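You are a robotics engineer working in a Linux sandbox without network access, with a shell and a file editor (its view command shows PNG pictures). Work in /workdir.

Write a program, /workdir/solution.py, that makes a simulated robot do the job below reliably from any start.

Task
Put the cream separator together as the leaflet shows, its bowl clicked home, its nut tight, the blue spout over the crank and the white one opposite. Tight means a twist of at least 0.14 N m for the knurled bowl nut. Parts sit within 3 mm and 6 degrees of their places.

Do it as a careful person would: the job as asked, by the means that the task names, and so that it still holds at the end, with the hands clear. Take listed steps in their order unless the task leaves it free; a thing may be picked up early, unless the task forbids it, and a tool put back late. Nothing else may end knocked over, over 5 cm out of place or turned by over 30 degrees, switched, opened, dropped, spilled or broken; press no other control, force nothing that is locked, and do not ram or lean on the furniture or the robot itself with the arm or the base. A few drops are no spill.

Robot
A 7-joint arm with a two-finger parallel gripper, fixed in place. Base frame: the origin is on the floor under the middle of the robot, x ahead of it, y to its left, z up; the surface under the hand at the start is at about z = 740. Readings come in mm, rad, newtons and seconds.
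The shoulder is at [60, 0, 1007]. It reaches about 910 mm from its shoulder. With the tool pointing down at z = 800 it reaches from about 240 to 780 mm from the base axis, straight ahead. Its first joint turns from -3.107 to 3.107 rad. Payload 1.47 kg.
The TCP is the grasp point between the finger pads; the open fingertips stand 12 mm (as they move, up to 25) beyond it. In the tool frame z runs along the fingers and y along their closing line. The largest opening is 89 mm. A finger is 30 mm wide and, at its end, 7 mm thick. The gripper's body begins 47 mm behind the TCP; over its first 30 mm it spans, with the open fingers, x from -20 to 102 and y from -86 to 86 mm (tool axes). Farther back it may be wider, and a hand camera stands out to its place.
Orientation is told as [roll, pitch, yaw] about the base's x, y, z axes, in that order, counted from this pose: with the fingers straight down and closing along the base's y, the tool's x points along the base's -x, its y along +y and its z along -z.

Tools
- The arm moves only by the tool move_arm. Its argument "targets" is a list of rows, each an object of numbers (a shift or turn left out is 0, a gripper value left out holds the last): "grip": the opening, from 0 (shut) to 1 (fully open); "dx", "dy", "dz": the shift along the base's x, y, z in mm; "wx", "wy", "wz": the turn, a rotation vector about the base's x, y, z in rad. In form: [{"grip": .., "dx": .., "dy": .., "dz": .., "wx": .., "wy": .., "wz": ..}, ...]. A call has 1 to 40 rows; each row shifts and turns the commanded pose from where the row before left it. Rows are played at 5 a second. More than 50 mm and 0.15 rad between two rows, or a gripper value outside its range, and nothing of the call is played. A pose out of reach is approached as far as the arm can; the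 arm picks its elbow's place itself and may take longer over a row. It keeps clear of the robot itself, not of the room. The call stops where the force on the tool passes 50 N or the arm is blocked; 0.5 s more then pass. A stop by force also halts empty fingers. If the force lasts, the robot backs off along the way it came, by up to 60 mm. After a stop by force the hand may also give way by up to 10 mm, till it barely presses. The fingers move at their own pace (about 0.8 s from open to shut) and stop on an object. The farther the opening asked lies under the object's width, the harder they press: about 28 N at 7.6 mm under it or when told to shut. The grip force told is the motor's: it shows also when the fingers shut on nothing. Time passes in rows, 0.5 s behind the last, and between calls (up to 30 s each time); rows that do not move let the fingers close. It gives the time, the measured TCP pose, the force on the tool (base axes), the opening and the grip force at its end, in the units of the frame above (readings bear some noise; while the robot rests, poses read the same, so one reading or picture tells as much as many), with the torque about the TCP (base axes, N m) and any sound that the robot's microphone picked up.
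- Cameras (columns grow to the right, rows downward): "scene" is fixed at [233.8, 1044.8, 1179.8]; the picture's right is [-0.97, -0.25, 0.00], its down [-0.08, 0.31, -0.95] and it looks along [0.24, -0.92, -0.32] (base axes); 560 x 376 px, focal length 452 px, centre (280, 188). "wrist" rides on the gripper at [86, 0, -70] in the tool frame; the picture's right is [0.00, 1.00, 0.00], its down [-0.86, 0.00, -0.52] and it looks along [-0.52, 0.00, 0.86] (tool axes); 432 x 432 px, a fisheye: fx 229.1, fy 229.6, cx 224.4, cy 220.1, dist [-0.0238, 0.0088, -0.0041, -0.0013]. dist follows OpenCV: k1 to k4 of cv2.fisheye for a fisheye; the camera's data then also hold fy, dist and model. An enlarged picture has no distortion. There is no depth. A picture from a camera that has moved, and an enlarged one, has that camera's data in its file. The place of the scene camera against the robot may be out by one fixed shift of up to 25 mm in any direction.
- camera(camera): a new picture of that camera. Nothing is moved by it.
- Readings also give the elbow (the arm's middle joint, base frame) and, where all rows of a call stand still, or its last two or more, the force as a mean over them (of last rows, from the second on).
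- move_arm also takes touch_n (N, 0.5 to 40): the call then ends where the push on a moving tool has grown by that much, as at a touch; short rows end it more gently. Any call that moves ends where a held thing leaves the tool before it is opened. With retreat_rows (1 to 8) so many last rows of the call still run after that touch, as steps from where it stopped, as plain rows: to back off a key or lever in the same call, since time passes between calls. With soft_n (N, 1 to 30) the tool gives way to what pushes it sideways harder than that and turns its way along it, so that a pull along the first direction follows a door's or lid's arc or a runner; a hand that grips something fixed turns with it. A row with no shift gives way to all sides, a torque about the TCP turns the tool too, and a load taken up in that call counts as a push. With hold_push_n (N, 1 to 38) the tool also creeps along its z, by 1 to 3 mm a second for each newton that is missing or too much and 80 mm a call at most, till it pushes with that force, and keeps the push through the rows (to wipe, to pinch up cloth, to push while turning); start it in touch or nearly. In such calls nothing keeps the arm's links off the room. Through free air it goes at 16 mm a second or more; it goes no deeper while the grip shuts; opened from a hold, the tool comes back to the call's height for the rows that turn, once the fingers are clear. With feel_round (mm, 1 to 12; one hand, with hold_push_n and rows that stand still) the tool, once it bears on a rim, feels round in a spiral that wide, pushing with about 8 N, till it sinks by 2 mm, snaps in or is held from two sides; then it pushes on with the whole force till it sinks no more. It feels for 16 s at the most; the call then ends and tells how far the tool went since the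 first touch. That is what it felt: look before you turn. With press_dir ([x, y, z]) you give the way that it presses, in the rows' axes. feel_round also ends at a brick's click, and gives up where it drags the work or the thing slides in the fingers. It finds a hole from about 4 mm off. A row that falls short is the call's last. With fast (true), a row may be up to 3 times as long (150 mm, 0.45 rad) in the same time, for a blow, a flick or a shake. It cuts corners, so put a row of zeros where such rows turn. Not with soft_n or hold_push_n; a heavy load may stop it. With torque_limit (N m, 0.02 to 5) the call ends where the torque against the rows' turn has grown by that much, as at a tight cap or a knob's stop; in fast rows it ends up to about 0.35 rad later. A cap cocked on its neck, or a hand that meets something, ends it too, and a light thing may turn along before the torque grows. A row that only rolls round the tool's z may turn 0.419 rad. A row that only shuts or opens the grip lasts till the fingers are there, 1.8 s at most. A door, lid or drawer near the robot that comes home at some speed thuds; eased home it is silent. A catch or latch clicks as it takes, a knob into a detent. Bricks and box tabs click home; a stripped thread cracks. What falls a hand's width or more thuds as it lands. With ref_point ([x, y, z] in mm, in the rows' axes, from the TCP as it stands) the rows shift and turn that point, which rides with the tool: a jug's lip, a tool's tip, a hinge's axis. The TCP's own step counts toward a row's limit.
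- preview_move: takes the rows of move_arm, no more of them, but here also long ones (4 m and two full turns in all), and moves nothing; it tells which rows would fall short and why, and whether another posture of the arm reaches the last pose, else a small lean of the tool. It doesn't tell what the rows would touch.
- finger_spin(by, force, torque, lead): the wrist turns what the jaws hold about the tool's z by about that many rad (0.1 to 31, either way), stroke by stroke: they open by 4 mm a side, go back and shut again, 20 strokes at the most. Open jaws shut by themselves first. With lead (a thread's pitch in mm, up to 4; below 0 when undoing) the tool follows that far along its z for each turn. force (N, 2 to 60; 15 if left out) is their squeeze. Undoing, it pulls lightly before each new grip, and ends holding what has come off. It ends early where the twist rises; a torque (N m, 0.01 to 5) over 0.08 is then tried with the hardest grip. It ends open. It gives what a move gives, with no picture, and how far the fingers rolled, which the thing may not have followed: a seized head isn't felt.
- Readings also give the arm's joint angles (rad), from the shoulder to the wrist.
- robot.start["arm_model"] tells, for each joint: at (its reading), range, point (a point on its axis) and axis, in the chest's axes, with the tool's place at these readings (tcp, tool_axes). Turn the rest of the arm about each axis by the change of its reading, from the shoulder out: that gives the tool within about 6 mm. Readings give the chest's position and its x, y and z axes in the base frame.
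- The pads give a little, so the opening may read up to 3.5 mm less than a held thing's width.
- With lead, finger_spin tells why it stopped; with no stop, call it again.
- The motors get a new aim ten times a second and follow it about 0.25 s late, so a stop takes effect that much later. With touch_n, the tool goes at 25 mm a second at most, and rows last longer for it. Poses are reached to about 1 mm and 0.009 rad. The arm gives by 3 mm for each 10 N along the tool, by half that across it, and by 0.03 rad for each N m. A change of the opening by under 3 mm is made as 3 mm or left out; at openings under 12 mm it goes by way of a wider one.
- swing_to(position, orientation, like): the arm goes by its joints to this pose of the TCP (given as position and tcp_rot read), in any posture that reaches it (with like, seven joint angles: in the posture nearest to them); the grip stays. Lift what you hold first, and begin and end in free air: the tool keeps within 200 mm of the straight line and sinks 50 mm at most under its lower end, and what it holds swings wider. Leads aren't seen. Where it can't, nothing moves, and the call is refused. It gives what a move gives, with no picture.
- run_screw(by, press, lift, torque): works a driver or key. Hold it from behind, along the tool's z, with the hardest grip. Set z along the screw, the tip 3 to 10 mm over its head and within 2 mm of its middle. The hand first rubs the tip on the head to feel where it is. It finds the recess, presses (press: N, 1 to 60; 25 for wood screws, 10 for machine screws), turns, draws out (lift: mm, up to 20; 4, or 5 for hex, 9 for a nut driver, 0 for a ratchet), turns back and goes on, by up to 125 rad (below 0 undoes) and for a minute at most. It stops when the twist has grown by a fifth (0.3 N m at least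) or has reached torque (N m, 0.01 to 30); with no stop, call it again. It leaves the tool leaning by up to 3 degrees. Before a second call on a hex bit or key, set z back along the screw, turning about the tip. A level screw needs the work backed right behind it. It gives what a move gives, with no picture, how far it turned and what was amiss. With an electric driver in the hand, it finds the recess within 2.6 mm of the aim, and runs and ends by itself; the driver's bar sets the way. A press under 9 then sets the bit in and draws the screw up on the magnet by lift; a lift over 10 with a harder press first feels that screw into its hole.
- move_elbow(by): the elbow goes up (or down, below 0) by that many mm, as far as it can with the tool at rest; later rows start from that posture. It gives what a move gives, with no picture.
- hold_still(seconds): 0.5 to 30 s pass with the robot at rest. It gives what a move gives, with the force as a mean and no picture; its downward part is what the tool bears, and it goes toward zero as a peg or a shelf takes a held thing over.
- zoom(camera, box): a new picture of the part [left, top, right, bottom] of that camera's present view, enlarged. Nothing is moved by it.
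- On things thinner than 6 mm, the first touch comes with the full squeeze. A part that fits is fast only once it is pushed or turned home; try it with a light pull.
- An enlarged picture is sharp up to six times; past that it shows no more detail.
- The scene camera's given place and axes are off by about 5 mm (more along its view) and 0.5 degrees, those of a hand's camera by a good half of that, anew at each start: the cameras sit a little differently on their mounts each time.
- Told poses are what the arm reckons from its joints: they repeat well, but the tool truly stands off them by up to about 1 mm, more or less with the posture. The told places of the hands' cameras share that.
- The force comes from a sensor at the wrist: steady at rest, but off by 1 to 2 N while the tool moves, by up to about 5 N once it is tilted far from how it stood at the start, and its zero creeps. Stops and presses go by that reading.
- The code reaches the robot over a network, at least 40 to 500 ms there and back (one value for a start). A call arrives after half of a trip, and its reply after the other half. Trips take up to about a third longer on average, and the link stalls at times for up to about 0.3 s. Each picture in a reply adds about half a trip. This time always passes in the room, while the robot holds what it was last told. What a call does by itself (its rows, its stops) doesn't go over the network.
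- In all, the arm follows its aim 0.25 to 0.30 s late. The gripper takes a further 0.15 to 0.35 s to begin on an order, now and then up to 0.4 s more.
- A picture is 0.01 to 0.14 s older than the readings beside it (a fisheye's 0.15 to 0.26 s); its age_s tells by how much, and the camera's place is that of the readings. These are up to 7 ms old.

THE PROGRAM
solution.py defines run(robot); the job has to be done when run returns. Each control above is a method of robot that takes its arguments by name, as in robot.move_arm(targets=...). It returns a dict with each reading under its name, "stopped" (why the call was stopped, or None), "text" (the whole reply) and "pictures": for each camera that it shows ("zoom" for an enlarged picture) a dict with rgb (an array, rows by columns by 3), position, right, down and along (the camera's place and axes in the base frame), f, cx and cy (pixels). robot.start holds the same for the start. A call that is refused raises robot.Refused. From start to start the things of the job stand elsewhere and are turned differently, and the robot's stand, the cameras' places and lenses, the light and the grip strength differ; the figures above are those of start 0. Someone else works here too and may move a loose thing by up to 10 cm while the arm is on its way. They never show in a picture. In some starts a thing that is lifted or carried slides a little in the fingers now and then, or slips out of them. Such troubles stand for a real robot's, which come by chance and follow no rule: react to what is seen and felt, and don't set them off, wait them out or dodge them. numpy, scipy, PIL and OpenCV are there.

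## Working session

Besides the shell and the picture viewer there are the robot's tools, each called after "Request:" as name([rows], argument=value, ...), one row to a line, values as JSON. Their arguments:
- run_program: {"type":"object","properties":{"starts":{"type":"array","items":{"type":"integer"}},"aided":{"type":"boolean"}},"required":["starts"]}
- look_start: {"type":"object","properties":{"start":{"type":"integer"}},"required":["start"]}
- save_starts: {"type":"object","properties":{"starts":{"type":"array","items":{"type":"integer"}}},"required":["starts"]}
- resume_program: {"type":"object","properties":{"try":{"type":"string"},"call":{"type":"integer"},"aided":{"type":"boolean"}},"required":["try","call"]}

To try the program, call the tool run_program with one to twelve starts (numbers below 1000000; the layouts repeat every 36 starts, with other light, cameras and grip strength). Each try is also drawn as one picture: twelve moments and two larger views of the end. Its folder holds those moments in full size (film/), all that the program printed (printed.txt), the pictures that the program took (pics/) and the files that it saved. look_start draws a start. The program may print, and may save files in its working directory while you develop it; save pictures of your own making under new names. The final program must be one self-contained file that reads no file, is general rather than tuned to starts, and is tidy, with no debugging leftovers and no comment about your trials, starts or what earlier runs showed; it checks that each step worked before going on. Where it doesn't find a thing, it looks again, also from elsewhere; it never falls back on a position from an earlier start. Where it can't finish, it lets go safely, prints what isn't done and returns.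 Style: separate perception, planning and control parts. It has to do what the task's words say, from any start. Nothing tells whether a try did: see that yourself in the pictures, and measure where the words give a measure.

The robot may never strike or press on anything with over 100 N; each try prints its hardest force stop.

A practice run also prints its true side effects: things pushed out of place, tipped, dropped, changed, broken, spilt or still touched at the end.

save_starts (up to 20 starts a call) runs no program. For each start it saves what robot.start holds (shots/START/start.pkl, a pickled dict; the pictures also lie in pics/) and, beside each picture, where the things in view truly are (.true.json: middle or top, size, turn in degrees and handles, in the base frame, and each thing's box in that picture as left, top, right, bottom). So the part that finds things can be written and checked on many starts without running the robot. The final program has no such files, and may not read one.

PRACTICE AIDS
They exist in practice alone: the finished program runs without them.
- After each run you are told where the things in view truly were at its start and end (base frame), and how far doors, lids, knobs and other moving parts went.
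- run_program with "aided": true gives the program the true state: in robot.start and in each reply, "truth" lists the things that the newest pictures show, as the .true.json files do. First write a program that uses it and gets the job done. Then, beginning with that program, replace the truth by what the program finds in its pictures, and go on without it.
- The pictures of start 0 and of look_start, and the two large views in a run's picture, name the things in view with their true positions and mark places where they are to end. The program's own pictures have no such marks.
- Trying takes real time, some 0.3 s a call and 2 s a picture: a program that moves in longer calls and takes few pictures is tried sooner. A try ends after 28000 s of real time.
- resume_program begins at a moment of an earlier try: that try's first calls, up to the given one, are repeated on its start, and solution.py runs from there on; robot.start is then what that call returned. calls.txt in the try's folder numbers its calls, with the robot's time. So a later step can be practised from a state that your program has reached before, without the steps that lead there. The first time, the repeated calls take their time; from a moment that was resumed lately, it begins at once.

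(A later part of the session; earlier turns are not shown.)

```bash
cd /workdir; cat dev/src/45_closeup.py dev/src/60_control.py
```

```text
# ======================================================================== perception: close looks

CLEAR_TUBE = 0.8


def by_score(thing):
    return thing.score


def is_clear(thing):
    """Whether enough of a thing's edges were found to trust its pose; the nut's knurl blurs its own."""
    return thing.score > (0.36 if thing.kind == "nut" else 0.55)


class Fitter:
    """Fits one part's shape to some pictures, within a slack of so many mm (for each axis) and rad."""

    def __init__(self, kind, pictures, shapes=STANDING):
        self.kind, self.shape, self.pictures = kind, shapes[kind], pictures

    def refined(self, pose, shift, tilt, reach=1.5):
        return Thing(self.kind, *fit(self.shape, pose, self.pictures, [*shift, tilt, tilt, 0], reach))

    def polished(self, thing, shift, tilt):
        """Rims that lie side by side can trap a fit, so it is begun anew from all round while that makes it clearer."""
        for _ in range(4):
            middle = Pose(middle_of(thing), thing.pose.R)
            sight = unit(middle.p - self.pictures[0].camera.p)
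            steps = [1.5 * axis for axis in np.eye(3)] + [1.5 * sight, 3.5 * sight]
            moves = [Pose(sign * step * np.sign(shift)) for step in steps for sign in (-1, 1)]
            moves += [middle @ Pose([0, 0, 0], R) @ middle.inverse() for R in tilts([tilt], 4) if tilt]
            other = max((self.refined(move @ thing.pose, shift, tilt) for move in moves), key=by_score)
            thing, gain = max(thing, other, key=by_score), other.score - thing.score
            if gain < 0.01:
                break
        return thing

    def best_of(self, poses, shifts, tolerance, shift, tilt):
        """Tries the poses under all the shifts and gives the clearest fit that the first, or the likeliest few, lead to."""
        tries = sorted((best_shift(self.shape, pose, shifts, self.pictures, tolerance) for pose in poses),
                       key=lambda entry: -entry[1])
        starts = poses[:1] + [pose for pose, score in tries[:4] if score > 0.1]
        best = max((self.refined(pose, shift, tilt) for pose in starts), key=by_score)
        return self.polished(best, shift, tilt) if tries[0][1] > 0.1 else best._replace(score=0.0)


def locate(thing, pictures):
    """A thing at rest, as it is seen near the pose where it is believed to be. One view tells little of a slight
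    tilt, so the thing is taken to stand upright on the table or its holder where that fits as well."""
    fitter, propped = Fitter(thing.kind, pictures), thing.pose.tilt > 0.005
    plain = thing.pose.R if is_fallen(thing.pose) else turn_onto(thing.pose.axis, UP) @ thing.pose.R
    found = fitter.best_of([thing.pose], square(10, 1.0), 0.7, [2, 2, 2 * propped], 0.05 * propped)
    if found.score < 0.7 and (thing.kind != "nut" or not is_clear(found)):
        poses = [resting(thing.kind, R @ plain, floor_under(thing), middle_of(thing))
                 for R in tilts((0, 0.1, 0.22, 0.36), 10)]
        sight = middle_of(thing) - pictures[0].camera.p
        shifts = np.vstack([square(12, 1.5) + rise * sight / sight[2] for rise in (-7, 0, 7)])
        other = fitter.best_of(poses, shifts, 1.0, [2, 2, 2], 0.06)
        found = other if other.score > found.score + 0.1 else found
    if 0.005 < found.pose.tilt < 0.25:
        for floor in {TABLE_Z, TABLE_Z + REST_HEIGHT.get(thing.kind, 0)}:
            if abs(floor_under(found) - floor) < 8:
                upright = Pose([*middle_of(found)[:2], floor], plain)
                other = fitter.best_of([upright], square(12, 1.0), 0.7, [2, 2, 0], 0)
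                found = other if other.score > found.score - 0.06 else found
    if thing.kind in MARKED and is_clear(found):
        turned, clearness = find_turn(found, pictures)
        found = turned if clearness > CLEAR_TUBE else found
    return found


def locate_tipped_ring(ring, pictures):
    """The ring once it has been pushed off its stand at one side."""
    poses = [resting("ring", R, TABLE_Z, ring.pose.p) for R in tilts((0, 0.2, 0.3, 0.4), 12)]
    poses += [Pose(ring.pose.p + UP * 1.5, R) for R in tilts((0.07,), 8)] + [ring.pose]
    return Fitter("ring", pictures).best_of(poses, square(24, 1.5), 1.0, [2, 2, 2], 0.06)


def rib_bearing(ring, picture):
    """The bearing of a rib of the ring's stand: the ribs' wood is redder than the table's."""
    angles = np.radians(np.arange(0, 360, 2.0))
    redness = picture.tints()[..., 0] - picture.tints()[..., 1]
    eye, votes = picture.camera.p - ring.pose.p, np.zeros(len(angles))
    for radius, height in ((28, 0), (29.3, 0), (35, -3), (35, -6), (35, -9)):
        spots = np.c_[radius * np.cos(angles), radius * np.sin(angles), np.full(len(angles), height)]
        sight = spots[:, None] + np.arange(1, 30, 0.5)[:, None] * unit(eye - spots)[:, None]
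        seen = RING_ON_STAND.distance(sight.reshape(-1, 3)).reshape(len(spots), -1).min(1) > 0.4
        seen &= picture.shows(ring.pose.p + spots)
        values = sample(redness, picture.project(ring.pose.p + spots))
        sides = np.maximum(np.roll(values, 6), np.roll(values, -6))
        votes += np.clip(values - sides, -0.05, 0.15) * (seen & np.roll(seen, 6) & np.roll(seen, -6))
    votes = sum(np.roll(votes.reshape(4, -1).sum(0), k) for k in range(-2, 3))
    return float(angles[votes.argmax()])


def locate_held(held, picture):
    """A part's pose in the tool's frame. It is looked for where it was, then wherever it may have slid;
    the farther that is, the clearer it has to be."""
    def worth(thing):
        return thing.score - 0.03 * min(np.linalg.norm(middle_of(thing) - middle_of(believed)), 4)

    fitter, believed = Fitter(held.kind, [picture], SHAPES), held._replace(pose=picture.tool @ held.pose)
    found = fitter.refined(believed.pose, [0.7, 0.7, 0.7], 0.012, 0.5)
    if found.score < held.score - 0.04:
        pads = Pose([0, 0, finger_reach(picture.gap) - 5])
        swings = [[0, angle, 0] for angle in (0, 0.06, -0.06, 0.13, -0.13, 0.22, -0.22, 0.35, -0.35)]
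        swings += [[angle, 0, 0] for angle in (0.04, -0.04, 0.1, -0.1, 0.17, -0.17, 0.26, -0.26)]
        poses = [picture.tool @ pads.turned(turn(swing)) @ pads.inverse() @ held.pose for swing in swings]
        slides = lattice(np.arange(-12, 13), [-1.5, 0, 1.5], np.arange(-10, 17)) @ picture.tool.R.T
        found = max(found, fitter.polished(found, [2, 2, 2], 0.04),
                    fitter.best_of(poses, slides, 0.7, [2, 2, 2], 0.04), key=worth)
    return found._replace(pose=picture.tool.inverse() @ found.pose)


def locate_on_machine(kind, seat, pictures):
    """A part on the machine's axis: on its seat, or else caught higher up or askew. A spout has to show its tube."""
    fitter = Fitter(kind, pictures)
    found = fitter.best_of([seat], lattice([-1, 0, 1], [-1, 0, 1], np.arange(-1, 2.1, 0.5)), 0.5, [1, 1, 1.5], 0.03)
    if found.score < 0.65 or not is_home(found, seat):
        poses = [seat.turned(R) for R in tilts((0, 0.1, 0.22), 8)]
        shifts = lattice(np.arange(-6, 7, 1.5), np.arange(-6, 7, 1.5), np.arange(-1, 16, 1.5))
        higher = fitter.best_of([seat], lattice([-1, 0, 1], [-1, 0, 1], np.arange(2, 70)), 0.7, [2, 2, 2], 0.05)
        for other in (higher, fitter.best_of(poses, shifts, 1.0, [2, 2, 2], 0.06)):
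            found = other if other.score > found.score + 0.08 else found
    if kind in MARKED and is_clear(found):
        found, clearness = find_turn(found, pictures)
        found = found._replace(score=found.score * (clearness > CLEAR_TUBE))
    return found


def is_home(thing, seat):
    """Whether a part sits well within the 3 mm and 6 degrees that the job allows."""
    offset = seat.inverse() @ thing.pose
    turned = abs(bearing(offset.R[:, 0])) if thing.kind in MARKED else 0.0
    play, tilt = (1.4, 0.035) if thing.kind in ("disc", "ring") else (2.0, 0.06)
    return abs(offset.p[2]) < play and apart(middle_of(thing), seat.p) < 2.4 and offset.tilt < tilt and turned < 0.045


def lies_between(thing, low, high):
    """Whether a part is home on a seat that may be anywhere between these two."""
    return is_home(thing, Pose([*low.p[:2], np.clip(thing.pose.p[2], low.p[2], high.p[2])], low.R))


class Scene:
    """What is known of the table: the machine, the parts on it, those that lie about, and what is in the way."""

    def __init__(self, body, pictures):
        self.body, self.machine, self.ground = body, body.pose, Ground(pictures)
        self.loose, self.mounted, self.mistakes, self.pegs, self.stand = [], [], [], [], None
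        self.update(pictures)
        self.ground.fence_off(self.loose + [body])

    def update(self, pictures, astray=False):
        """Drops the parts that new pictures leave in doubt, and looks in them for all that are missing."""
        self.loose = [thing for thing in self.loose if not is_in_doubt(thing, pictures)]
        self.loose += survey(pictures, self.ground, self.missing(), self.loose + [self.body], self.mistakes, astray)
        self.note_rack()

    def is_waiting(self, thing):
        """Whether a part sits level on its peg, in its socket or on its stand."""
        height = thing.pose.p[2] - TABLE_Z - REST_HEIGHT.get(thing.kind, math.inf)
        astray = thing.kind == "ring" and self.ground.over_rack(thing.pose.p[None])[0]
        return abs(height) < 3.5 and thing.pose.tilt < 0.15 and not astray

    def note_rack(self):
        """Places the rack by the parts that wait on it, unless its known pegs account for them."""
        waiting = [thing for thing in self.loose if self.is_waiting(thing) and thing.kind != "ring"]
        if sum(all(apart(thing.pose.p, peg.p) > 12 for peg in self.pegs) for thing in waiting) > 1:
            self.pegs, self.ground.rack = [Pose([*thing.pose.p[:2], TABLE_Z]) for thing in waiting], rack_under(waiting)

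    def missing(self):
        return Counter(ORDER) - Counter(thing.kind for thing in self.loose + self.mounted)

    def is_sure_of(self, kind):
        return not self.missing()[kind] and all(thing.score > FAIR_SCORE for thing in self.loose if thing.kind == kind)

    def next_of(self, kind):
        """The loose part of this kind that lies nearest to the machine, or None."""
        return min((thing for thing in self.loose if thing.kind == kind),
                   key=lambda thing: apart(thing.pose.p, self.machine.p), default=None)

    def forget(self, thing):
        self.loose = [other for other in self.loose if other is not thing]

    def strike_out(self, thing):
        """Forgets a find that has led to nothing, and trusts the next one like it less."""
        self.forget(thing)
        self.mistakes.append(thing)

    def seat(self, kind):
        """Where the next part of this kind belongs."""
        height = SEATS[kind].home + DISC_PITCH * sum(thing.kind == kind for thing in self.mounted)
        return self.machine @ Pose(UP * height, turn(UP * SEATS[kind].turn))

    def top(self):
        """The height of the highest thing on the table, which is the machine with what is on it."""
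        return max(thing.pose.p[2] + SHAPES[thing.kind].height for thing in self.loose + self.mounted + [self.body])

    def obstacles(self, but=None):
        """All that the hand keeps clear of, but for a thing that it is after and the peg or stand that bears it."""
        things = [thing for thing in self.loose + self.mounted + [self.body] if thing is not but]
        holders = [(PEG, peg) for peg in self.pegs] + [(STAND, self.stand)] * bool(self.stand)
        return ([(OUTLINES.get(thing.kind, SHAPES[thing.kind]), thing.pose) for thing in things]
                + [(shape, pose) for shape, pose in holders if not but or apart(pose.p, but.pose.p) > 0.8 * shape.radius]
                + [self.ground.rack] * bool(self.ground.rack) + [(self.ground, Pose([0, 0, 0]))])


# ======================================================================== control: the arm and its camera

class Trouble(Exception):
    """A step that cannot be done."""


class Lost(Exception):
    """A part is not at the place where it was believed to be, or has left the fingers there."""

    def __init__(self, place):
        super().__init__("a part has gone astray")
        self.place = place


class Arm:
    """Moves the tool and keeps track of where it is told to be (aim) and where it is (pose)."""

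    OPENING = 88.8

    def __init__(self, robot):
        self.robot, self.model = robot, ArmModel(robot.start)
        self.read(robot.start)
        self.aim, self.aimed_gap = self.pose, self.gap

    def read(self, reply):
        self.pose = Pose(reply["position"], Rotation.from_euler("xyz", reply["tcp_rot"]).as_matrix() @ TOOL_DOWN)
        self.gap, self.force = reply["finger_gap"], np.array(reply["ft_force"], float)
        self.reply, self.settled = reply, False
        return reply

    def call(self, control, **arguments):
        """Runs a control of the robot. A call that is refused or broken off counts as stopped, wherever the arm is."""
        try:
            return self.read(control(**arguments))
        except self.robot.Refused:
            return self.read(dict(self.robot.hold_still(seconds=0.5), stopped="refused"))

    def swing(self, goal):
        """Goes to a pose through free air, by the joints or else straight; tells whether it got there."""
        joints = self.model.solve(goal)
        if joints is None:
            raise Trouble("a pose is out of reach")
        angles = Rotation.from_matrix(goal.R @ TOOL_DOWN).as_euler("xyz")
        reply = self.call(self.robot.swing_to, position=goal.p.tolist(), orientation=angles.tolist(), like=joints.tolist())
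        if reply["stopped"] == "refused":
            self.aim = self.pose
            self.move(goal)
        arrived = np.linalg.norm(self.pose.p - goal.p) < 8
        self.aim = goal if arrived else self.pose
        return arrived

    def move(self, goal, step=40.0, gap=None, rest=0, **options):
        """Goes straight to a pose, in rows of this length; tells whether it got there without a stop."""
        shift, rotation = goal.p - self.aim.p, turn_vector(goal.R @ self.aim.R.T)
        count = int(np.clip(math.ceil(max(np.linalg.norm(shift) / step, np.linalg.norm(rotation) / 0.12)), 1, 40 - rest))
        row = dict(zip(("dx", "dy", "dz", "wx", "wy", "wz"), (np.r_[shift, rotation] / count).tolist()))
        if gap is not None:
            row["grip"], self.aimed_gap = float(np.clip(gap / self.OPENING, 0, 1)), gap
        reply = self.call(self.robot.move_arm, targets=[row] * count + [{"dz": 0.0}] * rest, **options)
        if not reply["stopped"]:
            self.aim = goal
        elif "row's line" in reply["stopped"]:
            share = np.clip((self.pose.p - self.aim.p) @ shift / max(shift @ shift, 1e-9), 0, 1)
            self.aim = Pose(self.aim.p + share * shift, turn(share * rotation) @ self.aim.R)
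        else:
            self.aim = self.pose
        return not reply["stopped"]

    def shift(self, by, **options):
        return self.move(self.aim.shifted(by), **options)

    def set_gap(self, gap):
        self.move(self.aim, gap=gap, rest=1)

    def is_empty(self):
        """Whether the fingers have shut on nothing, or what they held has just left them."""
        return self.gap < self.aimed_gap + 1.5 or "left the tool" in (self.reply.get("stopped") or "")

    def spin(self, by, torque):
        """Screws the nut on by an angle; tells whether the twist rose to the torque."""
        reply = self.call(self.robot.finger_spin, by=by, force=15, torque=torque, lead=THREAD_PITCH)
        self.aim = self.pose
        return "torque asked for" in (reply["stopped"] or "")


class Eye:
    """Takes enlarged pictures with the wrist camera."""

    def __init__(self, robot, arm):
        self.robot, self.arm, self.rig = robot, arm, Rig()
        self.lens = robot.start["pictures"]["wrist"]
        self.size = np.array(np.shape(self.lens["rgb"])[1::-1])

    def zoom(self, middle, half):
        if not self.arm.settled:
            time.sleep(0.3)
            self.arm.settled = True
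        middle = np.clip(middle, half, self.size - half)
        box = [int(round(v)) for v in (*(middle - half), *(middle + half))]
        data = self.robot.zoom(camera="wrist", box=box)["pictures"]["zoom"]
        return Picture(data, self.rig, self.arm.pose, self.arm.gap)

    def look_ahead(self):
        """A wide picture of what lies before the fingers."""
        return self.zoom(np.array([self.lens["cx"], self.lens["cy"] - 25]), np.array([110, 110]))

    def look_at(self, points, margin):
        """A picture that shows these points and so many mm round them, as far as they lie before the camera."""
        lens, local = self.lens, (self.arm.pose @ MOUNT).inverse().apply(points)
        angle = np.arctan2(np.linalg.norm(local[:, :2], axis=1), local[:, 2])[:, None]
        bent = angle * (1 + sum(k * angle ** (2 * n + 2) for n, k in enumerate(lens["dist"])))
        spots = bent * unit(local[:, :2]) * [lens["f"], lens["fy"]]
        border = lens["f"] * margin / np.linalg.norm(local.mean(0))
        low, high = np.maximum(spots.min(0) - border, [-160, -160]), np.minimum(spots.max(0) + border, [160, 75])
        return self.zoom([lens["cx"], lens["cy"]] + (low + high) / 2, np.maximum((high - low) / 2, 36))
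```

```bash
cd /workdir; cat dev/src/50_planning.py
```

```text
# ======================================================================== planning

class ArmModel:
    """The arm's joints, to tell what it reaches and in which posture (with the elbow up)."""

    MOVED = [0, 1, 3, 4, 5, 6]
    LINK_RADIUS = 42.0

    def __init__(self, start):
        model, chest = start["arm_model"], np.array(start["chest position"])
        self.zero, self.limits = np.array(model["at"]), np.array(model["range"])
        self.points, self.axes = np.array(model["point"]) + chest, unit(np.array(model["axis"]))
        self.tool = Pose(np.array(model["tcp"]) + chest, np.array(model["tool_axes"]).T)
        self.shoulder = self.points[1]

    def outward(self, place):
        """The bearing of a place from the shoulder."""
        return bearing(place - self.shoulder)

    def forward(self, joints):
        """The tool's pose at these joint angles, and each joint's point and axis."""
        moved, points, axes = Pose([0, 0, 0]), [], []
        for point, axis, rotation in zip(self.points, self.axes, turn(self.axes * (joints - self.zero)[:, None])):
            points.append(moved.apply(point))
            axes.append(moved.R @ axis)
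            moved = moved @ Pose(point - rotation @ point, rotation)
        return moved @ self.tool, np.array(points), np.array(axes)

    def solve(self, pose):
        """The joint angles that give this pose with room to spare, or None."""
        outward = self.outward(pose.p)
        joints = np.array([outward, 0.3, 0, 1.6, 0, 1.3, wrap(outward - bearing(pose.R[:, 0]))])
        for _ in range(30):
            tool, points, axes = self.forward(joints)
            error = np.r_[pose.p - tool.p, 300 * turn_vector(pose.R @ tool.R.T)]
            if np.linalg.norm(error) < 0.5:
                inside = np.all(joints > self.limits[:, 0] + 0.1) and np.all(joints < self.limits[:, 1] - 0.1)
                return joints if inside and joints[3] > 0.6 else None
            jacobian = np.c_[np.cross(axes, tool.p - points), 300 * axes].T[:, self.MOVED]
            step = np.linalg.solve(jacobian.T @ jacobian + 100 * np.eye(6), jacobian.T @ error)
            joints[self.MOVED] += step * min(1, 0.5 / np.abs(step).max())
        return None

    def reaches(self, *poses):
        return all(self.solve(pose) is not None for pose in poses)

    def room(self, obstacles, *poses):
        """How far the wrist and the forearm stay from the things on the table at these poses of the tool."""
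        spine = [self.shoulder]
        for joints in map(self.solve, poses):
            if joints is not None:
                _, points, axes = self.forward(joints)
                spine += [points[5] - np.outer(np.arange(0, 350, 25), axes[4]),
                          points[5] + np.outer([-50, -25, 25, 50], axes[5])]
        things = [(solid, pose) for solid, pose in obstacles if not isinstance(solid, Ground)]
        return clearance(np.vstack(spine), things) - self.LINK_RADIUS


def hand_points(gap):
    """Points over the hand at this opening, in the tool's frame."""
    tip, half = finger_reach(gap), gap / 2
    finger = np.vstack([lattice([-15, -5, 5, 15], [0, 7], [0, -14, -28, -41]), lattice([-7, 7], [14], [-12, -26, -41]),
                        lattice([-14, 0, 14], [20], [-48]), lattice([-7, 7], [32], [-58]),
                        lattice([-7, 7], [46], [-68, -85])]) + [0, half, tip]
    return np.vstack([finger, finger * [1, -1, 1],
                      lattice(np.linspace(-25, 25, 5), np.linspace(-52, 52, 9), [-46]),
                      lattice([-32, 0, 32], [-52, -26, 0, 26, 52], [-75, -110, -155]),
                      lattice([-60, -45], [-18, 0, 18], [-75, -118]),
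                      lattice([75, 92, 108], [-16, 0, 16], [-62, -100]), lattice([55], [0], [-105]),
                      lattice([-45, 0, 45], [-45, 0, 45], [-200, -280])])


def clearance(points, obstacles):
    return min((float(solid.distance(pose.inverse().apply(points)).min()) for solid, pose in obstacles), default=math.inf)


# How each part is taken: the height of the fingertips over its foot, its width there, how much wider the
# fingers come down, and for a part that is pinched by its wall that wall's radius and the fingers' slope.
Grip = namedtuple("Grip", "tips width spare wall slope", defaults=(0.0, 0.0))
GRIPS = {
    "base": Grip(20, 17.8, 22),
    "ring": Grip(-3.2, 8.5, 8, 28.6, 0.39),
    "carrier": Grip(18, 24.6, 16),
    "disc": Grip(-4, 54, 12),
    "top disc": Grip(13.5, 31, 14),
    "hood": Grip(12, 67.8, 16),
    "nut": Grip(3.5, 31.4, 14),
    "white spout": Grip(38.5, 6, 7, 54.5),
    "blue spout": Grip(21, 6, 7, 54.5),
    "chamber": Grip(28, 6, 9, 40.5),
    "float": Grip(11, 13, 16),
    "tank": Grip(58, 6, 11, 73, 0.14),
    "plug": Grip(84, 21.6, 18),
}
RING_SPAN = Grip(-3, 70, 14)
RING_PUSH = Grip(0.9, 76, 0)

# The same for a thin part that lies flat, and for the waist of one that has fallen over.
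FLAT_GRIPS = {"disc": Grip(0, 54, 6), "ring": Grip(0, 8.5, 9, 30.5)}
WAISTS = {"base": Grip(45, 17.8, 22), "carrier": Grip(28, 24.6, 16), "disc": Grip(0.7, 54, 12),
          "top disc": Grip(0.7, 54, 12), "hood": Grip(16, 67.8, 16), "nut": Grip(8.5, 31.4, 14),
          "float": Grip(4, 70, 14), "plug": Grip(94, 21.6, 18)}
TIPS = (0, 0.15, 0.3, 0.45, 0.6, 0.75, -0.15, -0.3, -0.45)
HOVER = 55.0


class Grasp(namedtuple("Grasp", "grip heading tip side")):
    """A way to take a thing: with the camera toward the heading, the fingers tipped that way by an angle,
    and (for a wall) the thing's middle to one side of them."""

    aside = 6.0

    @property
    def opening(self):
        return self.grip.width + self.grip.spare

    @property
    def cost(self):
        return 12 * abs(self.tip) + 3 * (self.tip != 0)

    def serves_to_mount(self, kind):
        return True

    def pose(self, thing):
        """The tool's pose. Tipped fingers bear on a thing near their lower corners, but on a wall in their middle."""
        grip, out = self.grip, level(self.heading + self.side * math.pi / 2)
        R = lean(bearing(-out), grip.slope) @ lean(self.heading, self.tip) @ tool_axes(self.heading)
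        aside = 0 if grip.wall else self.aside
        contact = grip.wall * out + UP * (grip.tips + (15 - aside) * math.sin(abs(self.tip)) * (grip.tips >= 0))
        end = contact + aside * np.sign(self.tip) * R[:, 0]
        return Pose(thing.pose.p, turn_onto(UP, thing.pose.axis)) @ Pose(end - R[:, 2] * finger_reach(grip.width), R)

    def hover(self, thing, room=HOVER):
        """Where the tool waits with so much room under the fingers."""
        pose, shape = self.pose(thing), SHAPES[thing.kind]
        over = shape.radius + 10 if is_fallen(thing.pose) else shape.height - self.grip.tips
        return pose.shifted(way_out(pose, thing.pose) * (over + room))

    def sweep(self, thing):
        """Points over the open hand on its last way down."""
        pose = self.pose(thing)
        points = pose.apply(hand_points(self.opening))
        return np.vstack([points + way_out(pose, thing.pose) * rise for rise in (0, 25, 55)])


class FlatGrasp(Grasp):
    """Fingers that stand on what the thing lies on. Tipped onto their corners, their pads come lowest."""

    aside, cost = 13.0, 35.0

    def serves_to_mount(self, kind):
        return kind != "ring"

    def pose(self, thing):
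        return super().pose(thing._replace(pose=Pose([*thing.pose.p[:2], floor_under(thing)])))

    def sweep(self, thing):
        return np.maximum(super().sweep(thing), [-math.inf, -math.inf, floor_under(thing) + 6])


class FallenGrasp(Grasp):
    """Fingers that close level on a fallen thing's waist. The farther they are tipped, the farther they can right it."""

    @property
    def cost(self):
        return -20 * self.tip

    def serves_to_mount(self, kind):
        return kind == "plug"

    def pose(self, thing):
        R = lean(self.heading, self.tip) @ tool_axes(self.heading)
        waist = thing.pose.apply([0, 0, self.grip.tips])
        return Pose(waist + R @ [9 * np.sign(self.tip), 0, 5 - finger_reach(self.grip.width)], R)


def way_out(tool, part):
    """The direction in which open fingers come off a part: up its axis, as far as their pads allow."""
    closing, up = tool.R[:, 1], UP if is_fallen(part) else part.axis
    return unit(up - (up @ closing) * closing)


def grasps_round(grip, outward, tips=TIPS, style=Grasp):
    return [style(grip, heading, tip, side) for heading in outward + np.linspace(-2.75, 2.75, 23)
            for tip in tips for side in ((1, -1) if grip.wall else (0,))]


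def lies_low(thing):
    return floor_under(thing) < TABLE_Z + RACK_HEIGHT + 3


def grasps_for_ring(ring, outward):
    """A ring that leans is pinched at its high side if that stands free enough, else at its low side."""
    if not lies_low(ring):
        return grasps_round(GRIPS["ring"], outward, [0])
    if ring.pose.tilt < 0.15:
        return grasps_round(FLAT_GRIPS["ring"], outward, [0], FlatGrasp)
    high = bearing(-ring.pose.axis)
    return ([Grasp(GRIPS["ring"], high - side * math.pi / 2, 0, side) for side in (-1, 1) if ring.pose.tilt > 0.27]
            + [FlatGrasp(FLAT_GRIPS["ring"], high + side * math.pi / 2, 0, side) for side in (-1, 1)])


def grasps_for(model, thing):
    """The grasps that come into question for a thing as it lies."""
    kind, tilt, outward = thing.kind, thing.pose.tilt, model.outward(thing.pose.p)
    if kind == "ring":
        return grasps_for_ring(thing, outward)
    if is_fallen(thing.pose):
        tips = [tip for tip in (0, 0.3, 0.6, 0.75, 0.9, 1.0, 1.08) if tip < tilt - 0.55]
        if tilt > 2.95:
            return grasps_round(WAISTS[kind], outward, tips, FallenGrasp)
        foot = bearing(-thing.pose.axis)
        return [FallenGrasp(WAISTS[kind], foot, tip, 0) for tip in tips] + [FallenGrasp(WAISTS[kind], foot + math.pi, 0, 0)]
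    grasps = grasps_round(GRIPS[kind], outward)
    if kind in FLAT_GRIPS and lies_low(thing):
        grasps += grasps_round(FLAT_GRIPS[kind], outward, [0.55, 0.75], FlatGrasp)
    return grasps


def is_like(a, b):
    """Whether two poses of the tool are much the same."""
    return np.linalg.norm(a.p - b.p) < 15 and np.linalg.norm(turn_vector(a.R @ b.R.T)) < 0.6


def plan_grasp(model, thing, grasps, obstacles, tried=(), usable=lambda grasp, held: True):
    """The grasp with most room for the hand and least cost, among those that leave the arm room and that usable
    (given the part in the tool's frame) accepts; or None. One like a pose that was tried before counts for less."""
    outward = model.outward(thing.pose.p)
    near = [(solid, pose) for solid, pose in obstacles if solid.distance(pose.inverse().apply([thing.pose.p]))[0] < 260]
    near += [(shape, thing.pose @ at) for shape, at in model_of(thing.kind).attachments]
    options = []
    for grasp in grasps:
        points, pose = grasp.sweep(thing), grasp.pose(thing)
        room = min(clearance(points, near), 40)
        worth = min(room, 8) + 0.25 * min(room, 30) - grasp.cost - abs(wrap(grasp.heading - outward))
        if points[:, 2].min() > TABLE_Z and room > -1:
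            options.append((worth - 40 * sum(is_like(pose, other) for other in tried), grasp))
    for least in (18, 6):
        for _, grasp in sorted(options, key=lambda entry: -entry[0]):
            poses = grasp.pose(thing), grasp.hover(thing)
            held = thing._replace(pose=poses[0].inverse() @ thing.pose)
            if model.reaches(*poses) and model.room(obstacles, *poses) > least and usable(grasp, held):
                return grasp
    return None


HEADINGS = (0, 0.8, -0.8, 1.6, -1.6, 2.4, -2.4)


def mounted_pose(model, held, seat):
    """The pose of a held part on its seat, turned as suits the arm unless it has a tube (which the camera has to see);
    None where the arm cannot bring it there."""
    if held.kind in MARKED:
        poses = [seat] if held.pose.R[0, 0] > 0.3 else []
    else:
        turns = [tool_axes(model.outward(seat.p) + heading) @ held.pose.R for heading in HEADINGS]
        poses = [Pose(seat.p, turn_onto(R[:, 2], UP) @ R) for R in turns if R[2, 2] > 0.5]
    for pose in poses:
        tool = pose @ held.pose.inverse()
        if model.reaches(tool, tool.shifted(UP * 130)):
            return pose
    return None


def poses_on_spot(model, held, spot):
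    """Poses in which the hand may set a part down on a spot, the most nearly upright (for the plug: lying) first."""
    wanted, poses = FALLEN_TILTS["plug"][0] * (held.kind == "plug"), []
    for heading in model.outward(spot) + np.array(HEADINGS):
        turns = [lean(heading, tip) @ tool_axes(heading) @ held.pose.R for tip in np.arange(-1.0, 1.01, 0.04)]
        turns += [turn_onto(R[:, 2], UP) @ R for R in turns if R[2, 2] > 0.85][:1]
        poses += [resting(held.kind, R, TABLE_Z, spot) for R in turns]
    return sorted(poses, key=lambda pose: round(abs(pose.tilt - wanted), 2))


def poses_on_stand(model, held, stand):
    """Poses in which the held ring leans on its stand, with the pinched wall uppermost."""
    for heading in model.outward(stand.p) + np.array(HEADINGS):
        ring = Pose([0, 0, 0], tool_axes(heading)) @ held.pose
        far = unit(ring.p * [1, 1, 0])
        R = turn(np.cross(UP, far) * 0.33) @ turn_onto(ring.axis, UP) @ ring.R
        yield resting("ring", R, TABLE_Z, stand.p + 20 * far)


def plan_set_down(model, held, gap, poses, obstacles):
    """The first of these poses of a held part that the arm reaches with the hand clear of all else, or None."""
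    bulk = hand_points(gap)[hand_points(gap)[:, 2] < finger_reach(gap) - 30]
    for pose in poses:
        tool = pose @ held.pose.inverse()
        points = tool.apply(bulk)
        if points[:, 2].min() > TABLE_Z + 4 and clearance(points, obstacles) > 10:
            if model.reaches(tool, tool.shifted(UP * 80)) and model.room(obstacles, tool) > 18:
                return pose
    return None


def plan_climb(model, pose, load, height, radius, obstacles):
    """How the tool gets its load (points in its frame) over a height and within a radius of the shoulder:
    straight up as far as it reaches, then inward. Gives the room on that way and its two poses."""
    rise = max(0.0, height - pose.apply(load)[:, 2].min())
    ups = (pose.shifted(UP * rise * share) for share in np.linspace(1, 0, 9))
    knee = next((up for up in ups if model.reaches(up)), pose)
    outward, inward = model.outward(pose.p), max(0.0, apart(pose.p, model.shoulder) - radius)
    best = (-math.inf, knee, None)
    for aside in (0, 60, -60, 120, -120):
        top = pose.shifted(UP * rise - inward * level(outward) + aside * level(outward + math.pi / 2))
        if model.reaches(top):
            way = [knee.shifted(share * (top.p - knee.p)) for share in np.linspace(0.2, 1, 7)]
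            room = min(clearance(np.vstack([at.apply(load) for at in way]), obstacles), model.room(obstacles, *way[:5]))
            best = max(best, (room, knee, top), key=lambda entry: min(entry[0], 15))
        if best[0] > 15:
            break
    return best


def plan_route(model, start, goal, load, height, obstacles):
    """Four poses: two that lead up from the start, and two that lead down to the goal. Between the middle ones
    the arm swings with its load over the given height."""
    best = (-math.inf, None)
    for radius in (620, 540, 460, 400):
        up, down = (plan_climb(model, pose, load, height, radius, obstacles) for pose in (start, goal))
        if up[2] and down[2]:
            first, last = model.solve(up[2]), model.solve(down[2])
            path = [model.forward(first + share * (last - first))[0] for share in np.linspace(0, 1, 25)]
            room = min(clearance(np.vstack([pose.apply(load) for pose in path]), obstacles), up[0], down[0])
            best = max(best, (room, [up[1], up[2], down[2], down[1]]), key=lambda entry: entry[0])
            if room > 15:
                break
    return best[1]


# Views over the table, as (bearing from the shoulder, distance, height, outward lean).
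OVERVIEW = ([(a, 430, 1070, 0.3) for a in (0.95, 0.48, 0, -0.45, -0.9)]
            + [(-0.78, 590, 1060, 0.62)] + [(a, 630, 1060, 0.54) for a in (-0.5, -0.17, 0.17, 0.55, 0.95)])
SECOND_OVERVIEW = ([(a, 560, 1040, 0.45) for a in (0.95, 0.7, 0.38, 0.05, -0.3, -0.65)]
                   + [(a, 410, 1030, 0.15) for a in (-0.95, -0.65, -0.25, 0.2, 0.65, 1.05)])


def views_of(model, place):
    """Two views of the table round a place."""
    outward, distance = model.outward(place), apart(place, model.shoulder)
    tip = float(np.interp(distance, [380, 520, 750], [0.05, 0.3, 0.54]))
    return [(outward + side, float(np.clip(distance - 100, 410, 630)), 1060, tip) for side in (-0.1, 0.1)]


def view_pose(model, view, least_height=0.0):
    angle, distance, height, tip = view
    place = model.shoulder * [1, 1, 0] + distance * level(angle) + max(height, least_height) * UP
    return Pose(place, lean(angle, tip) @ tool_axes(angle))


def plan_free_spots(model, ground, radius, obstacles):
    """A few places on the bare table, in easy reach, with much room for a part and the hand; the best first."""
    places, spots = ground.places[::3, ::3].reshape(-1, 3), []
    wood = ground.at(ground.STEP * cv2.distanceTransform(ground.bare, cv2.DIST_L2, 5), places)
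    reach = np.linalg.norm((places - model.shoulder)[:, :2], axis=1)
    room = np.min([solid.distance(pose.inverse().apply(places + UP * rise))
                   for solid, pose in obstacles for rise in (10, 90)], axis=0) - radius
    margin = np.minimum(wood, places[:, 0] - ground.edge - 20) - radius
    fit_for_it = (margin > 15) & (room > 10) & (reach > 360) & (reach < 660) & (np.abs(places[:, 1]) < 520)
    worth = np.minimum(room, 100) - 0.1 * np.abs(reach - 520)
    for place in places[fit_for_it][np.argsort(-worth[fit_for_it])]:
        if len(spots) < 6 and all(apart(place, spot) > 60 for spot in spots):
            spots.append(place)
    return spots
```

```bash
cd /workdir; cat dev/src/70_handling.py dev/src/80_job.py
```

```text
# ======================================================================== control: handling one part

NUDGES = [np.zeros(3)] + [1.1 * level(k * 2.4) for k in range(6)]


class Handler:
    """Finds, takes, carries and sets down single parts. What it holds is kept in the tool's frame."""

    def __init__(self, arm, eye, scene):
        self.arm, self.eye, self.scene, self.model = arm, eye, scene, arm.model
        self.held, self.grasp, self.tried = None, None, []

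    # ---- going about

    def check_hold(self):
        if self.held and self.arm.is_empty():
            self.held = None
            raise Lost(self.arm.pose.p)

    def move(self, goal, **options):
        arrived = self.arm.move(goal, **options)
        self.check_hold()
        return arrived

    def shift(self, by, **options):
        return self.move(self.arm.aim.shifted(by), **options)

    def load(self, gap):
        """Points over the hand and what it holds."""
        points = hand_points(gap)
        return np.vstack([points, self.held.pose.apply(model_of(self.held.kind).skin())]) if self.held else points

    def travel(self, goal, gap=None):
        """Goes up, swings over and comes down to a pose."""
        arm, load = self.arm, self.load(max(self.arm.gap, gap or 0))
        route = plan_route(self.model, arm.aim, goal, load, self.scene.top() + 35, self.scene.obstacles())
        if route is None:
            raise Trouble("the arm finds no way to a place")
        for k, pose in enumerate(route + [goal]):
            arrived = arm.swing(pose) if k == 2 else np.linalg.norm(pose.p - arm.aim.p) < 0.5 or arm.move(pose)
            self.check_hold()
            if not arrived:
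                raise Trouble("the arm was stopped on its way")
            if k == 2 and gap is not None and abs(gap - arm.gap) > 1.5:
                arm.set_gap(gap)

    # ---- looking

    def picture_of(self, thing, margin):
        return self.eye.look_at(thing.pose.apply(model_of(thing.kind).skin()), margin)

    def look_for(self, kind, place=None):
        """Looks for the parts that are missing: from over a place first, then over the whole table, twice."""
        scene, pictures = self.scene, []
        for views in ([] if place is None else [views_of(self.model, place)]) + [SECOND_OVERVIEW, OVERVIEW]:
            for view in views:
                self.travel(view_pose(self.model, view, scene.top() + 75), Arm.OPENING)
                pictures.append(self.eye.look_ahead())
            scene.update(pictures, astray=True)
            if scene.is_sure_of(kind):
                break
        if not scene.next_of(kind):
            raise Trouble(f"the {kind} is not to be seen where the hand can get at it")

    def find(self, kind):
        if not self.scene.next_of(kind):
            self.look_for(kind)
        return self.scene.next_of(kind)

    def see(self, thing):
        """Looks at a loose part from where the hand is and notes where it lies."""
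        picture = self.picture_of(thing, 14)
        seen = locate(thing, [picture])
        if not is_clear(seen):
            self.scene.strike_out(thing)
            raise Lost(thing.pose.p)
        self.scene.forget(thing)
        self.scene.loose.append(seen)
        return seen, picture

    def see_on_machine(self, kind, seat):
        """Looks for a part on the machine from where the hand is and, unless it is home, from two more sides."""
        pictures = [self.picture_of(Thing(kind, seat), 15)]
        seen = locate_on_machine(kind, seat, pictures)
        if not (is_clear(seen) and is_home(seen, seat)):
            height = max(self.scene.top(), seat.p[2] + SHAPES[kind].height) + 75
            outward = self.model.outward(seat.p)
            facing = wrap(bearing(seat.R[:, 0]) - outward) * (kind in MARKED)
            for heading in outward + np.clip([facing - 1, facing + 1], -2.7, 2.7):
                self.travel(Pose([*seat.p[:2], height], tool_axes(heading)), Arm.OPENING)
                pictures.append(self.eye.look_at(seat.apply(SHAPES[kind].skin()), 25 + 45 * (kind in MARKED)))
            seen = locate_on_machine(kind, seat, pictures[1:])
        return seen if is_clear(seen) and seen.pose.p[2] > seat.p[2] - 2 else None

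    def see_held(self):
        """Notes how the part lies in the fingers; gives its pose in the base frame."""
        picture = self.picture_of(self.held._replace(pose=self.arm.pose @ self.held.pose), 12)
        seen = locate_held(self.held, picture)
        if not is_clear(seen):
            raise Lost(self.put_aside())
        self.held = seen
        return picture.tool @ seen.pose

    # ---- taking

    def go_over(self, thing, grasps, obstacles, usable=lambda grasp, held: True):
        """Chooses a grasp and goes over the thing with it. A thing that allows none may have been seen wrongly."""
        self.grasp = plan_grasp(self.model, thing, grasps, obstacles, self.tried, usable)
        if self.grasp is None:
            self.scene.strike_out(thing)
            raise Lost(thing.pose.p)
        self.travel(self.grasp.hover(thing), self.grasp.opening)

    def hover_over(self, thing, grasps, usable=lambda grasp, held: True):
        """Goes over a loose part; gives it as seen from there, and the picture."""
        self.go_over(thing, grasps, self.scene.obstacles(but=thing), usable)
        return self.see(thing)

    def reach_round(self, thing):
        """Comes down by touch till the open fingers stand round the thing; gives it as seen from there."""
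        goal, hover = self.grasp.pose(thing), self.grasp.hover(thing)
        self.tried.append(goal)
        if self.move(self.grasp.hover(thing, 12)):
            self.move(goal, step=5, touch_n=4)
        try:
            seen, _ = self.see(thing)
            if np.linalg.norm(self.arm.pose.p - goal.p) > 2.5 or apart(middle_of(seen), middle_of(thing)) > 2:
                raise Lost(thing.pose.p)
        except Lost:
            self.move(hover)
            raise
        return seen

    def shut_on(self, thing):
        """Shuts the fingers on a part. For one that lies flat they are pressed down, and shut just enough to hold it."""
        arm, width, flat = self.arm, self.grasp.grip.width, isinstance(self.grasp, FlatGrasp)
        if flat:
            arm.shift(-UP * 6, step=2, touch_n=2)
            arm.shift(-UP * 6, step=2)
        arm.set_gap(width - 5 if flat else 0)
        if flat:
            arm.shift(UP * 6, step=3)
        self.scene.forget(thing)
        if abs(arm.gap - width) > 4 or arm.is_empty():
            arm.set_gap(self.grasp.opening)
            self.move(self.grasp.hover(thing))
            raise Lost(thing.pose.p)
        self.held = Thing(thing.kind, arm.pose.inverse() @ thing.pose)

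    def pick_up(self, thing):
        """Takes a part and lifts it. One that has not fallen over is taken so that it can be mounted."""
        seat = self.scene.seat(thing.kind)

        def usable(grasp, held):
            return isinstance(grasp, FallenGrasp) or mounted_pose(self.model, held, seat)

        for _ in range(2):
            believed, (thing, _) = thing, self.hover_over(thing, grasps_for(self.model, thing), usable)
            if believed.pose.axis @ thing.pose.axis > 0.995 and abs(floor_under(believed) - floor_under(thing)) < 4:
                break
        self.shut_on(self.reach_round(thing))
        if not self.shift(UP * 25, step=5, touch_n=15):
            raise Trouble(f"the {thing.kind} is stuck")
        on_machine = apart(thing.pose.p, seat.p) < 60
        self.shift(UP * max(35, on_machine * (self.scene.top() - 10 - thing.pose.p[2])))
        self.see_held()

    # ---- setting down

    def foot(self):
        return (self.arm.pose @ self.held.pose).p[2]

    def sink_to(self, height, step, touch=3):
        """Lowers the part till its foot is at a height or it touches."""
        return self.shift(UP * (height - (self.arm.aim @ self.held.pose).p[2]), step=step, touch_n=touch)

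    def line_up(self, target, tolerance):
        """Brings the part to a pose by sight."""
        for _ in range(3):
            pose = self.see_held()
            R = target.R if self.held.kind in MARKED else turn_onto(pose.axis, target.axis) @ pose.R
            if apart(pose.p, target.p) < tolerance and np.linalg.norm(turn_vector(R @ pose.R.T)) < 0.03 * tolerance:
                break
            self.move(Pose(target.p, R) @ pose.inverse() @ self.arm.aim)

    def bring_over(self, target, height):
        """Carries the part over the machine and down to where its foot is at this height over its target."""
        def at(z):
            return Pose([*target.p[:2], z], target.R)

        clear = max(self.scene.top() + 15, height)
        self.travel(at(clear) @ self.held.pose.inverse())
        if clear > height + 10:
            self.line_up(at(clear), 1.2)
        if clear > height:
            self.sink_to(height, 5)
        self.line_up(at(height), 0.45)

    def target_on(self, seat):
        """The held part's pose on its seat. A part that is held badly for that is put aside, to be taken anew."""
        target = mounted_pose(self.model, self.held, seat)
        if target is None or not self.grasp.serves_to_mount(self.held.kind):
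            raise Lost(self.put_aside())
        return target

    def lower_onto(self, seat):
        """Lowers the part onto its seat. Where it catches on the way, it is lifted and tried a little aside."""
        target, ready = self.target_on(seat), TABLE_Z + SEATS[self.held.kind].entry + 7
        self.bring_over(target, ready)
        for nudge in NUDGES:
            under = self.foot() - self.arm.pose.apply(hand_points(self.arm.gap))[:, 2].min()
            stop = seat.p[2] + max(-2.5, under - 0.5)
            if ready < stop + 20 or self.sink_to(stop + 12, 4):
                self.sink_to(stop, 2)
            if self.foot() < max(stop, seat.p[2]) + 2.5:
                return
            self.shift(UP * (ready - self.foot()), step=10)
            self.line_up(Pose([*(target.p + nudge)[:2], ready], target.R), 0.45)
        raise Lost(self.put_aside())

    def release(self):
        """Eases off any push on the part, opens the fingers a little and draws them off it."""
        if self.arm.force[2] > 1.2:
            self.shift(UP * min(0.5 * self.arm.force[2] + 0.5, 3), step=2)
        grip, part = self.grasp.grip, self.arm.pose @ self.held.pose
        rise = SHAPES[self.held.kind].height - grip.tips + 50
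        self.held = None
        self.arm.set_gap(grip.width + 0.7 * grip.spare)
        self.shift(way_out(self.arm.pose, part) * rise)

    def put_aside(self):
        """Sets the held part down where it can be taken anew, and gives that place:
        the ring against its stand, any other part on a free spot of the table."""
        held, scene, obstacles = self.held, self.scene, self.scene.obstacles()
        self.shift(UP * max(5.0, min(scene.top() + 15 - self.foot(), 120)), step=5, touch_n=12)
        choices = [poses_on_stand(self.model, held, scene.stand)] if held.kind == "ring" and scene.stand else []
        spots = plan_free_spots(self.model, scene.ground, SHAPES[held.kind].radius + 10, obstacles)
        for poses in choices + [poses_on_spot(self.model, held, spot) for spot in spots]:
            target = plan_set_down(self.model, held, self.arm.gap, poses, obstacles)
            if target:
                self.travel(target.shifted(UP * 25) @ held.pose.inverse())
                self.shift(-UP * 32, step=3, touch_n=3)
                self.release()
                return target.p
        raise Trouble(f"there is no room to set the {held.kind} down")


# ======================================================================== control: the job

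ATTEMPTS = 9
NUT_TORQUE = 0.25


class Job:
    def __init__(self, robot):
        self.arm = Arm(robot)
        self.model, self.eye = self.arm.model, Eye(robot, self.arm)
        self.scene = self.hand = None

    def do(self):
        self.get_ready()
        for kind in ORDER:
            self.mount(kind)

    # ---- getting to know the table

    def look_over(self, views):
        pictures = []
        for view in views:
            self.arm.swing(view_pose(self.model, view))
            pictures.append(self.eye.look_ahead())
            learn_wood(pictures[-1])
        return pictures

    def calibrate_on(self, body):
        """Looks at the machine from all round; that tells how the camera sits and where the spindle is."""
        top, pictures = body.pose.apply([0, 0, 130]), []
        rim = body.pose.apply(SHAPES["body"].skin())
        for k, angle in enumerate(np.linspace(-2.6, 2.6, 6)):
            self.arm.swing(Pose(top + UP * (120, 70)[k % 2], tool_axes(self.model.outward(top) + angle)))
            pictures.append(self.eye.look_at(rim[rim[:, 2] > TABLE_Z + 110], 12))
        self.arm.shift(UP * 110)
        pose, share = calibrate(self.eye.rig, SHAPES["body"], body.pose, pictures)
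        return Thing("body", pose, share)

    def get_ready(self):
        """Finds the machine, calibrates the camera on it, then finds the parts."""
        pictures = []
        for views in (OVERVIEW, SECOND_OVERVIEW):
            pictures += self.look_over(views)
            found = survey(pictures, Ground(pictures), Counter(["body"]))
            body = self.calibrate_on(found[0]) if found else None
            if body and is_clear(body):
                break
        else:
            raise Trouble("the separator's body is not to be seen")
        for picture in pictures:
            picture.place()
        self.scene = Scene(with_turn(body, pictures), pictures)
        if self.scene.missing():
            self.scene = Scene(self.scene.body, pictures + self.look_over(SECOND_OVERVIEW))
        self.hand = Handler(self.arm, self.eye, self.scene)

    # ---- mounting a part

    def mount(self, kind):
        """Puts the next part of a kind in its place, beginning anew as often as it goes astray."""
        fasten = {"base": self.click_base, "nut": self.tighten_nut}.get(kind)
        seat = self.scene.seat(kind)
        rest = seat.shifted(UP * SEATS[kind].proud)
        for _ in range(ATTEMPTS):
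            try:
                thing = self.hand.find(kind)
                if not lies_between(thing, seat, rest):
                    self.set_on(thing, rest)
                    thing = self.note_on_machine(kind, rest)
                if fasten and lies_between(thing, seat, rest):
                    fastened = fasten(thing)
                    thing = self.note_on_machine(kind, seat)
                    if not fastened:
                        continue
                if is_home(thing, seat):
                    self.scene.forget(thing)
                    self.scene.mounted.append(thing)
                    return
            except Lost as lost:
                self.recover(kind, rest, lost)
        raise Trouble(f"the {kind} could not be put in its place")

    def note_on_machine(self, kind, seat):
        thing = self.hand.see_on_machine(kind, seat)
        if thing is None:
            raise Lost(seat.p)
        self.scene.loose.append(thing)
        return thing

    def recover(self, kind, seat, lost):
        """Finds a part again; one that fell near the machine may have come to rest on it."""
        if apart(lost.place, seat.p) < 130:
            self.hand.shift(UP * 50)
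            thing = self.hand.see_on_machine(kind, seat)
            if thing:
                self.scene.loose.append(thing)
                return
        self.hand.look_for(kind, lost.place)

    def set_on(self, thing, seat):
        hand = self.hand
        if thing.kind != "ring":
            hand.pick_up(thing)
            hand.lower_onto(seat)
            hand.release()
        elif apart(thing.pose.p, seat.p) < 25:
            self.nudge_ring(thing, seat)
        else:
            for _ in range(3):
                thing = self.tip_ring(thing) if self.scene.is_waiting(thing) else thing
            hand.pick_up(thing)
            self.lay_ring(seat)

    # ---- the ring

    def tip_ring(self, ring):
        """The stand leaves no room for a finger inside the ring. So the ring is raised at one side, between two
        ribs, and pushed across till it leans on the stand. Gives the ring as it lies then."""
        hand = self.hand
        ring, picture = hand.hover_over(ring, grasps_round(RING_SPAN, self.model.outward(ring.pose.p), [0]))
        if not self.scene.is_waiting(ring):
            return ring
        self.scene.stand = Pose([*ring.pose.p[:2], TABLE_Z])
        between = rib_bearing(ring, picture) + math.pi / 4
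        ring, _ = hand.hover_over(ring, [Grasp(RING_SPAN, between + k * math.pi / 2, 0, 0) for k in range(4)])
        ring = hand.reach_round(ring)
        self.arm.set_gap(RING_SPAN.width - 4)
        across = self.arm.aim.R[:, 1]
        hinge = Pose(ring.pose.p - 26 * across)
        self.arm.move(hinge.turned(turn(np.cross(across, UP) * 0.14)) @ hinge.inverse() @ self.arm.aim)
        self.arm.shift(-15.5 * across, step=4)
        self.arm.set_gap(80)
        self.arm.shift(UP * 40)
        seen = locate_tipped_ring(ring, [hand.picture_of(ring, 30)])
        self.scene.forget(ring)
        if not is_clear(seen):
            raise Lost(ring.pose.p)
        self.scene.loose.append(seen)
        return seen

    def lay_ring(self, seat):
        """Hooks the ring's far side over the bowl's shoulder first, then draws the near side across."""
        hand = self.hand
        flat = hand.target_on(seat)
        far = unit((flat.p - (flat @ hand.held.pose.inverse()).p) * [1, 1, 0])
        hand.bring_over(flat.turned(turn(np.cross(UP, far) * 0.09)).shifted(1.5 * far), seat.p[2] + 14)
        hand.sink_to(seat.p[2] + 4.2, 2, touch=2)
        hand.shift(-1.8 * far, touch_n=2)
        hand.release()

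    def nudge_ring(self, ring, seat):
        """A ring that has caught on the bowl's shoulder is pushed in with a finger's corner where it sticks out."""
        hand, offset = self.hand, (ring.pose.p - seat.p) * [1, 1, 0]
        out = unit(offset + 10 * ring.pose.axis * [1, 1, 0])
        edge = ring.pose.p[2] - SHAPES["ring"].radius * (ring.pose.axis @ out)
        flat = Thing("ring", Pose([*ring.pose.p[:2], max(edge, seat.p[2])]))
        pushes = [Grasp(RING_PUSH, bearing(out) + side * math.pi / 2, tip, 0) for side in (-1, 1) for tip in (0.6, 0.75)]
        self.scene.forget(ring)
        hand.go_over(flat, pushes, self.scene.obstacles())
        hand.move(hand.grasp.hover(flat, 12))
        hand.move(hand.grasp.pose(flat), step=3, touch_n=2)
        hand.shift(-(offset @ out + 3.8) * out, step=2, touch_n=2)
        hand.shift(UP * 10 + 2 * out)
        hand.shift(UP * 50)

    # ---- the two parts that are made fast

    def reach_round_upright(self, thing):
        """Brings the upright fingers round a part that sits on the spindle's axis."""
        hand, centred = self.hand, thing._replace(pose=Pose([*self.scene.machine.p[:2], thing.pose.p[2]]))
        hand.grasp = Grasp(GRIPS[thing.kind], self.model.outward(centred.pose.p), 0, 0)
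        hand.travel(hand.grasp.hover(centred), hand.grasp.opening)
        self.scene.forget(thing)
        hand.move(hand.grasp.hover(centred, 12))
        if not hand.move(hand.grasp.pose(centred), step=5, touch_n=4):
            hand.move(hand.grasp.hover(centred))
            raise Lost(centred.pose.p)
        return centred

    def click_base(self, base):
        """Pushes the bowl's base down its spindle; tells whether it then holds against a light pull."""
        hand, outward = self.hand, level(self.model.outward(base.pose.p))
        hand.shut_on(self.reach_round_upright(base))
        for force in (31, 38):
            if hand.shift(-39 * UP - 4 * outward, step=1, touch_n=force):
                hand.move(self.arm.pose)
            fast = not hand.shift(UP * 10, step=1, touch_n=6)
            if fast:
                break
            hand.shift(-UP * 14, step=2, touch_n=4)
        hand.release()
        return fast

    def tighten_nut(self, nut):
        """Runs the nut down its thread; tells whether its twist rose to the torque that makes it tight."""
        self.reach_round_upright(nut)
        tight = any(self.arm.spin(7.5, NUT_TORQUE) for _ in range(12))
        self.arm.set_gap(self.hand.grasp.opening + 6)
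        self.arm.shift(UP * 60)
        return tight

    # ---- ending

    def stand_clear(self):
        """Sets down what is held and takes the hand away from the work."""
        if self.hand.held:
            self.hand.put_aside()
        self.hand.travel(view_pose(self.model, (0.0, 400, 1150, 0.0), self.scene.top() + 110))

    def left_undone(self):
        return ORDER[len(self.scene.mounted) if self.scene else 0:]


def run(robot):
    job = Job(robot)
    try:
        job.do()
    except (Trouble, Lost, robot.Refused) as trouble:
        print(f"Stopped: {trouble}. Not in place: {', '.join(job.left_undone())}.")
    else:
        print("The separator is put together.")
    if job.hand:
        try:
            job.stand_clear()
        except (Trouble, Lost, robot.Refused) as trouble:
            print(f"The hand could not be taken clear: {trouble}.")
```

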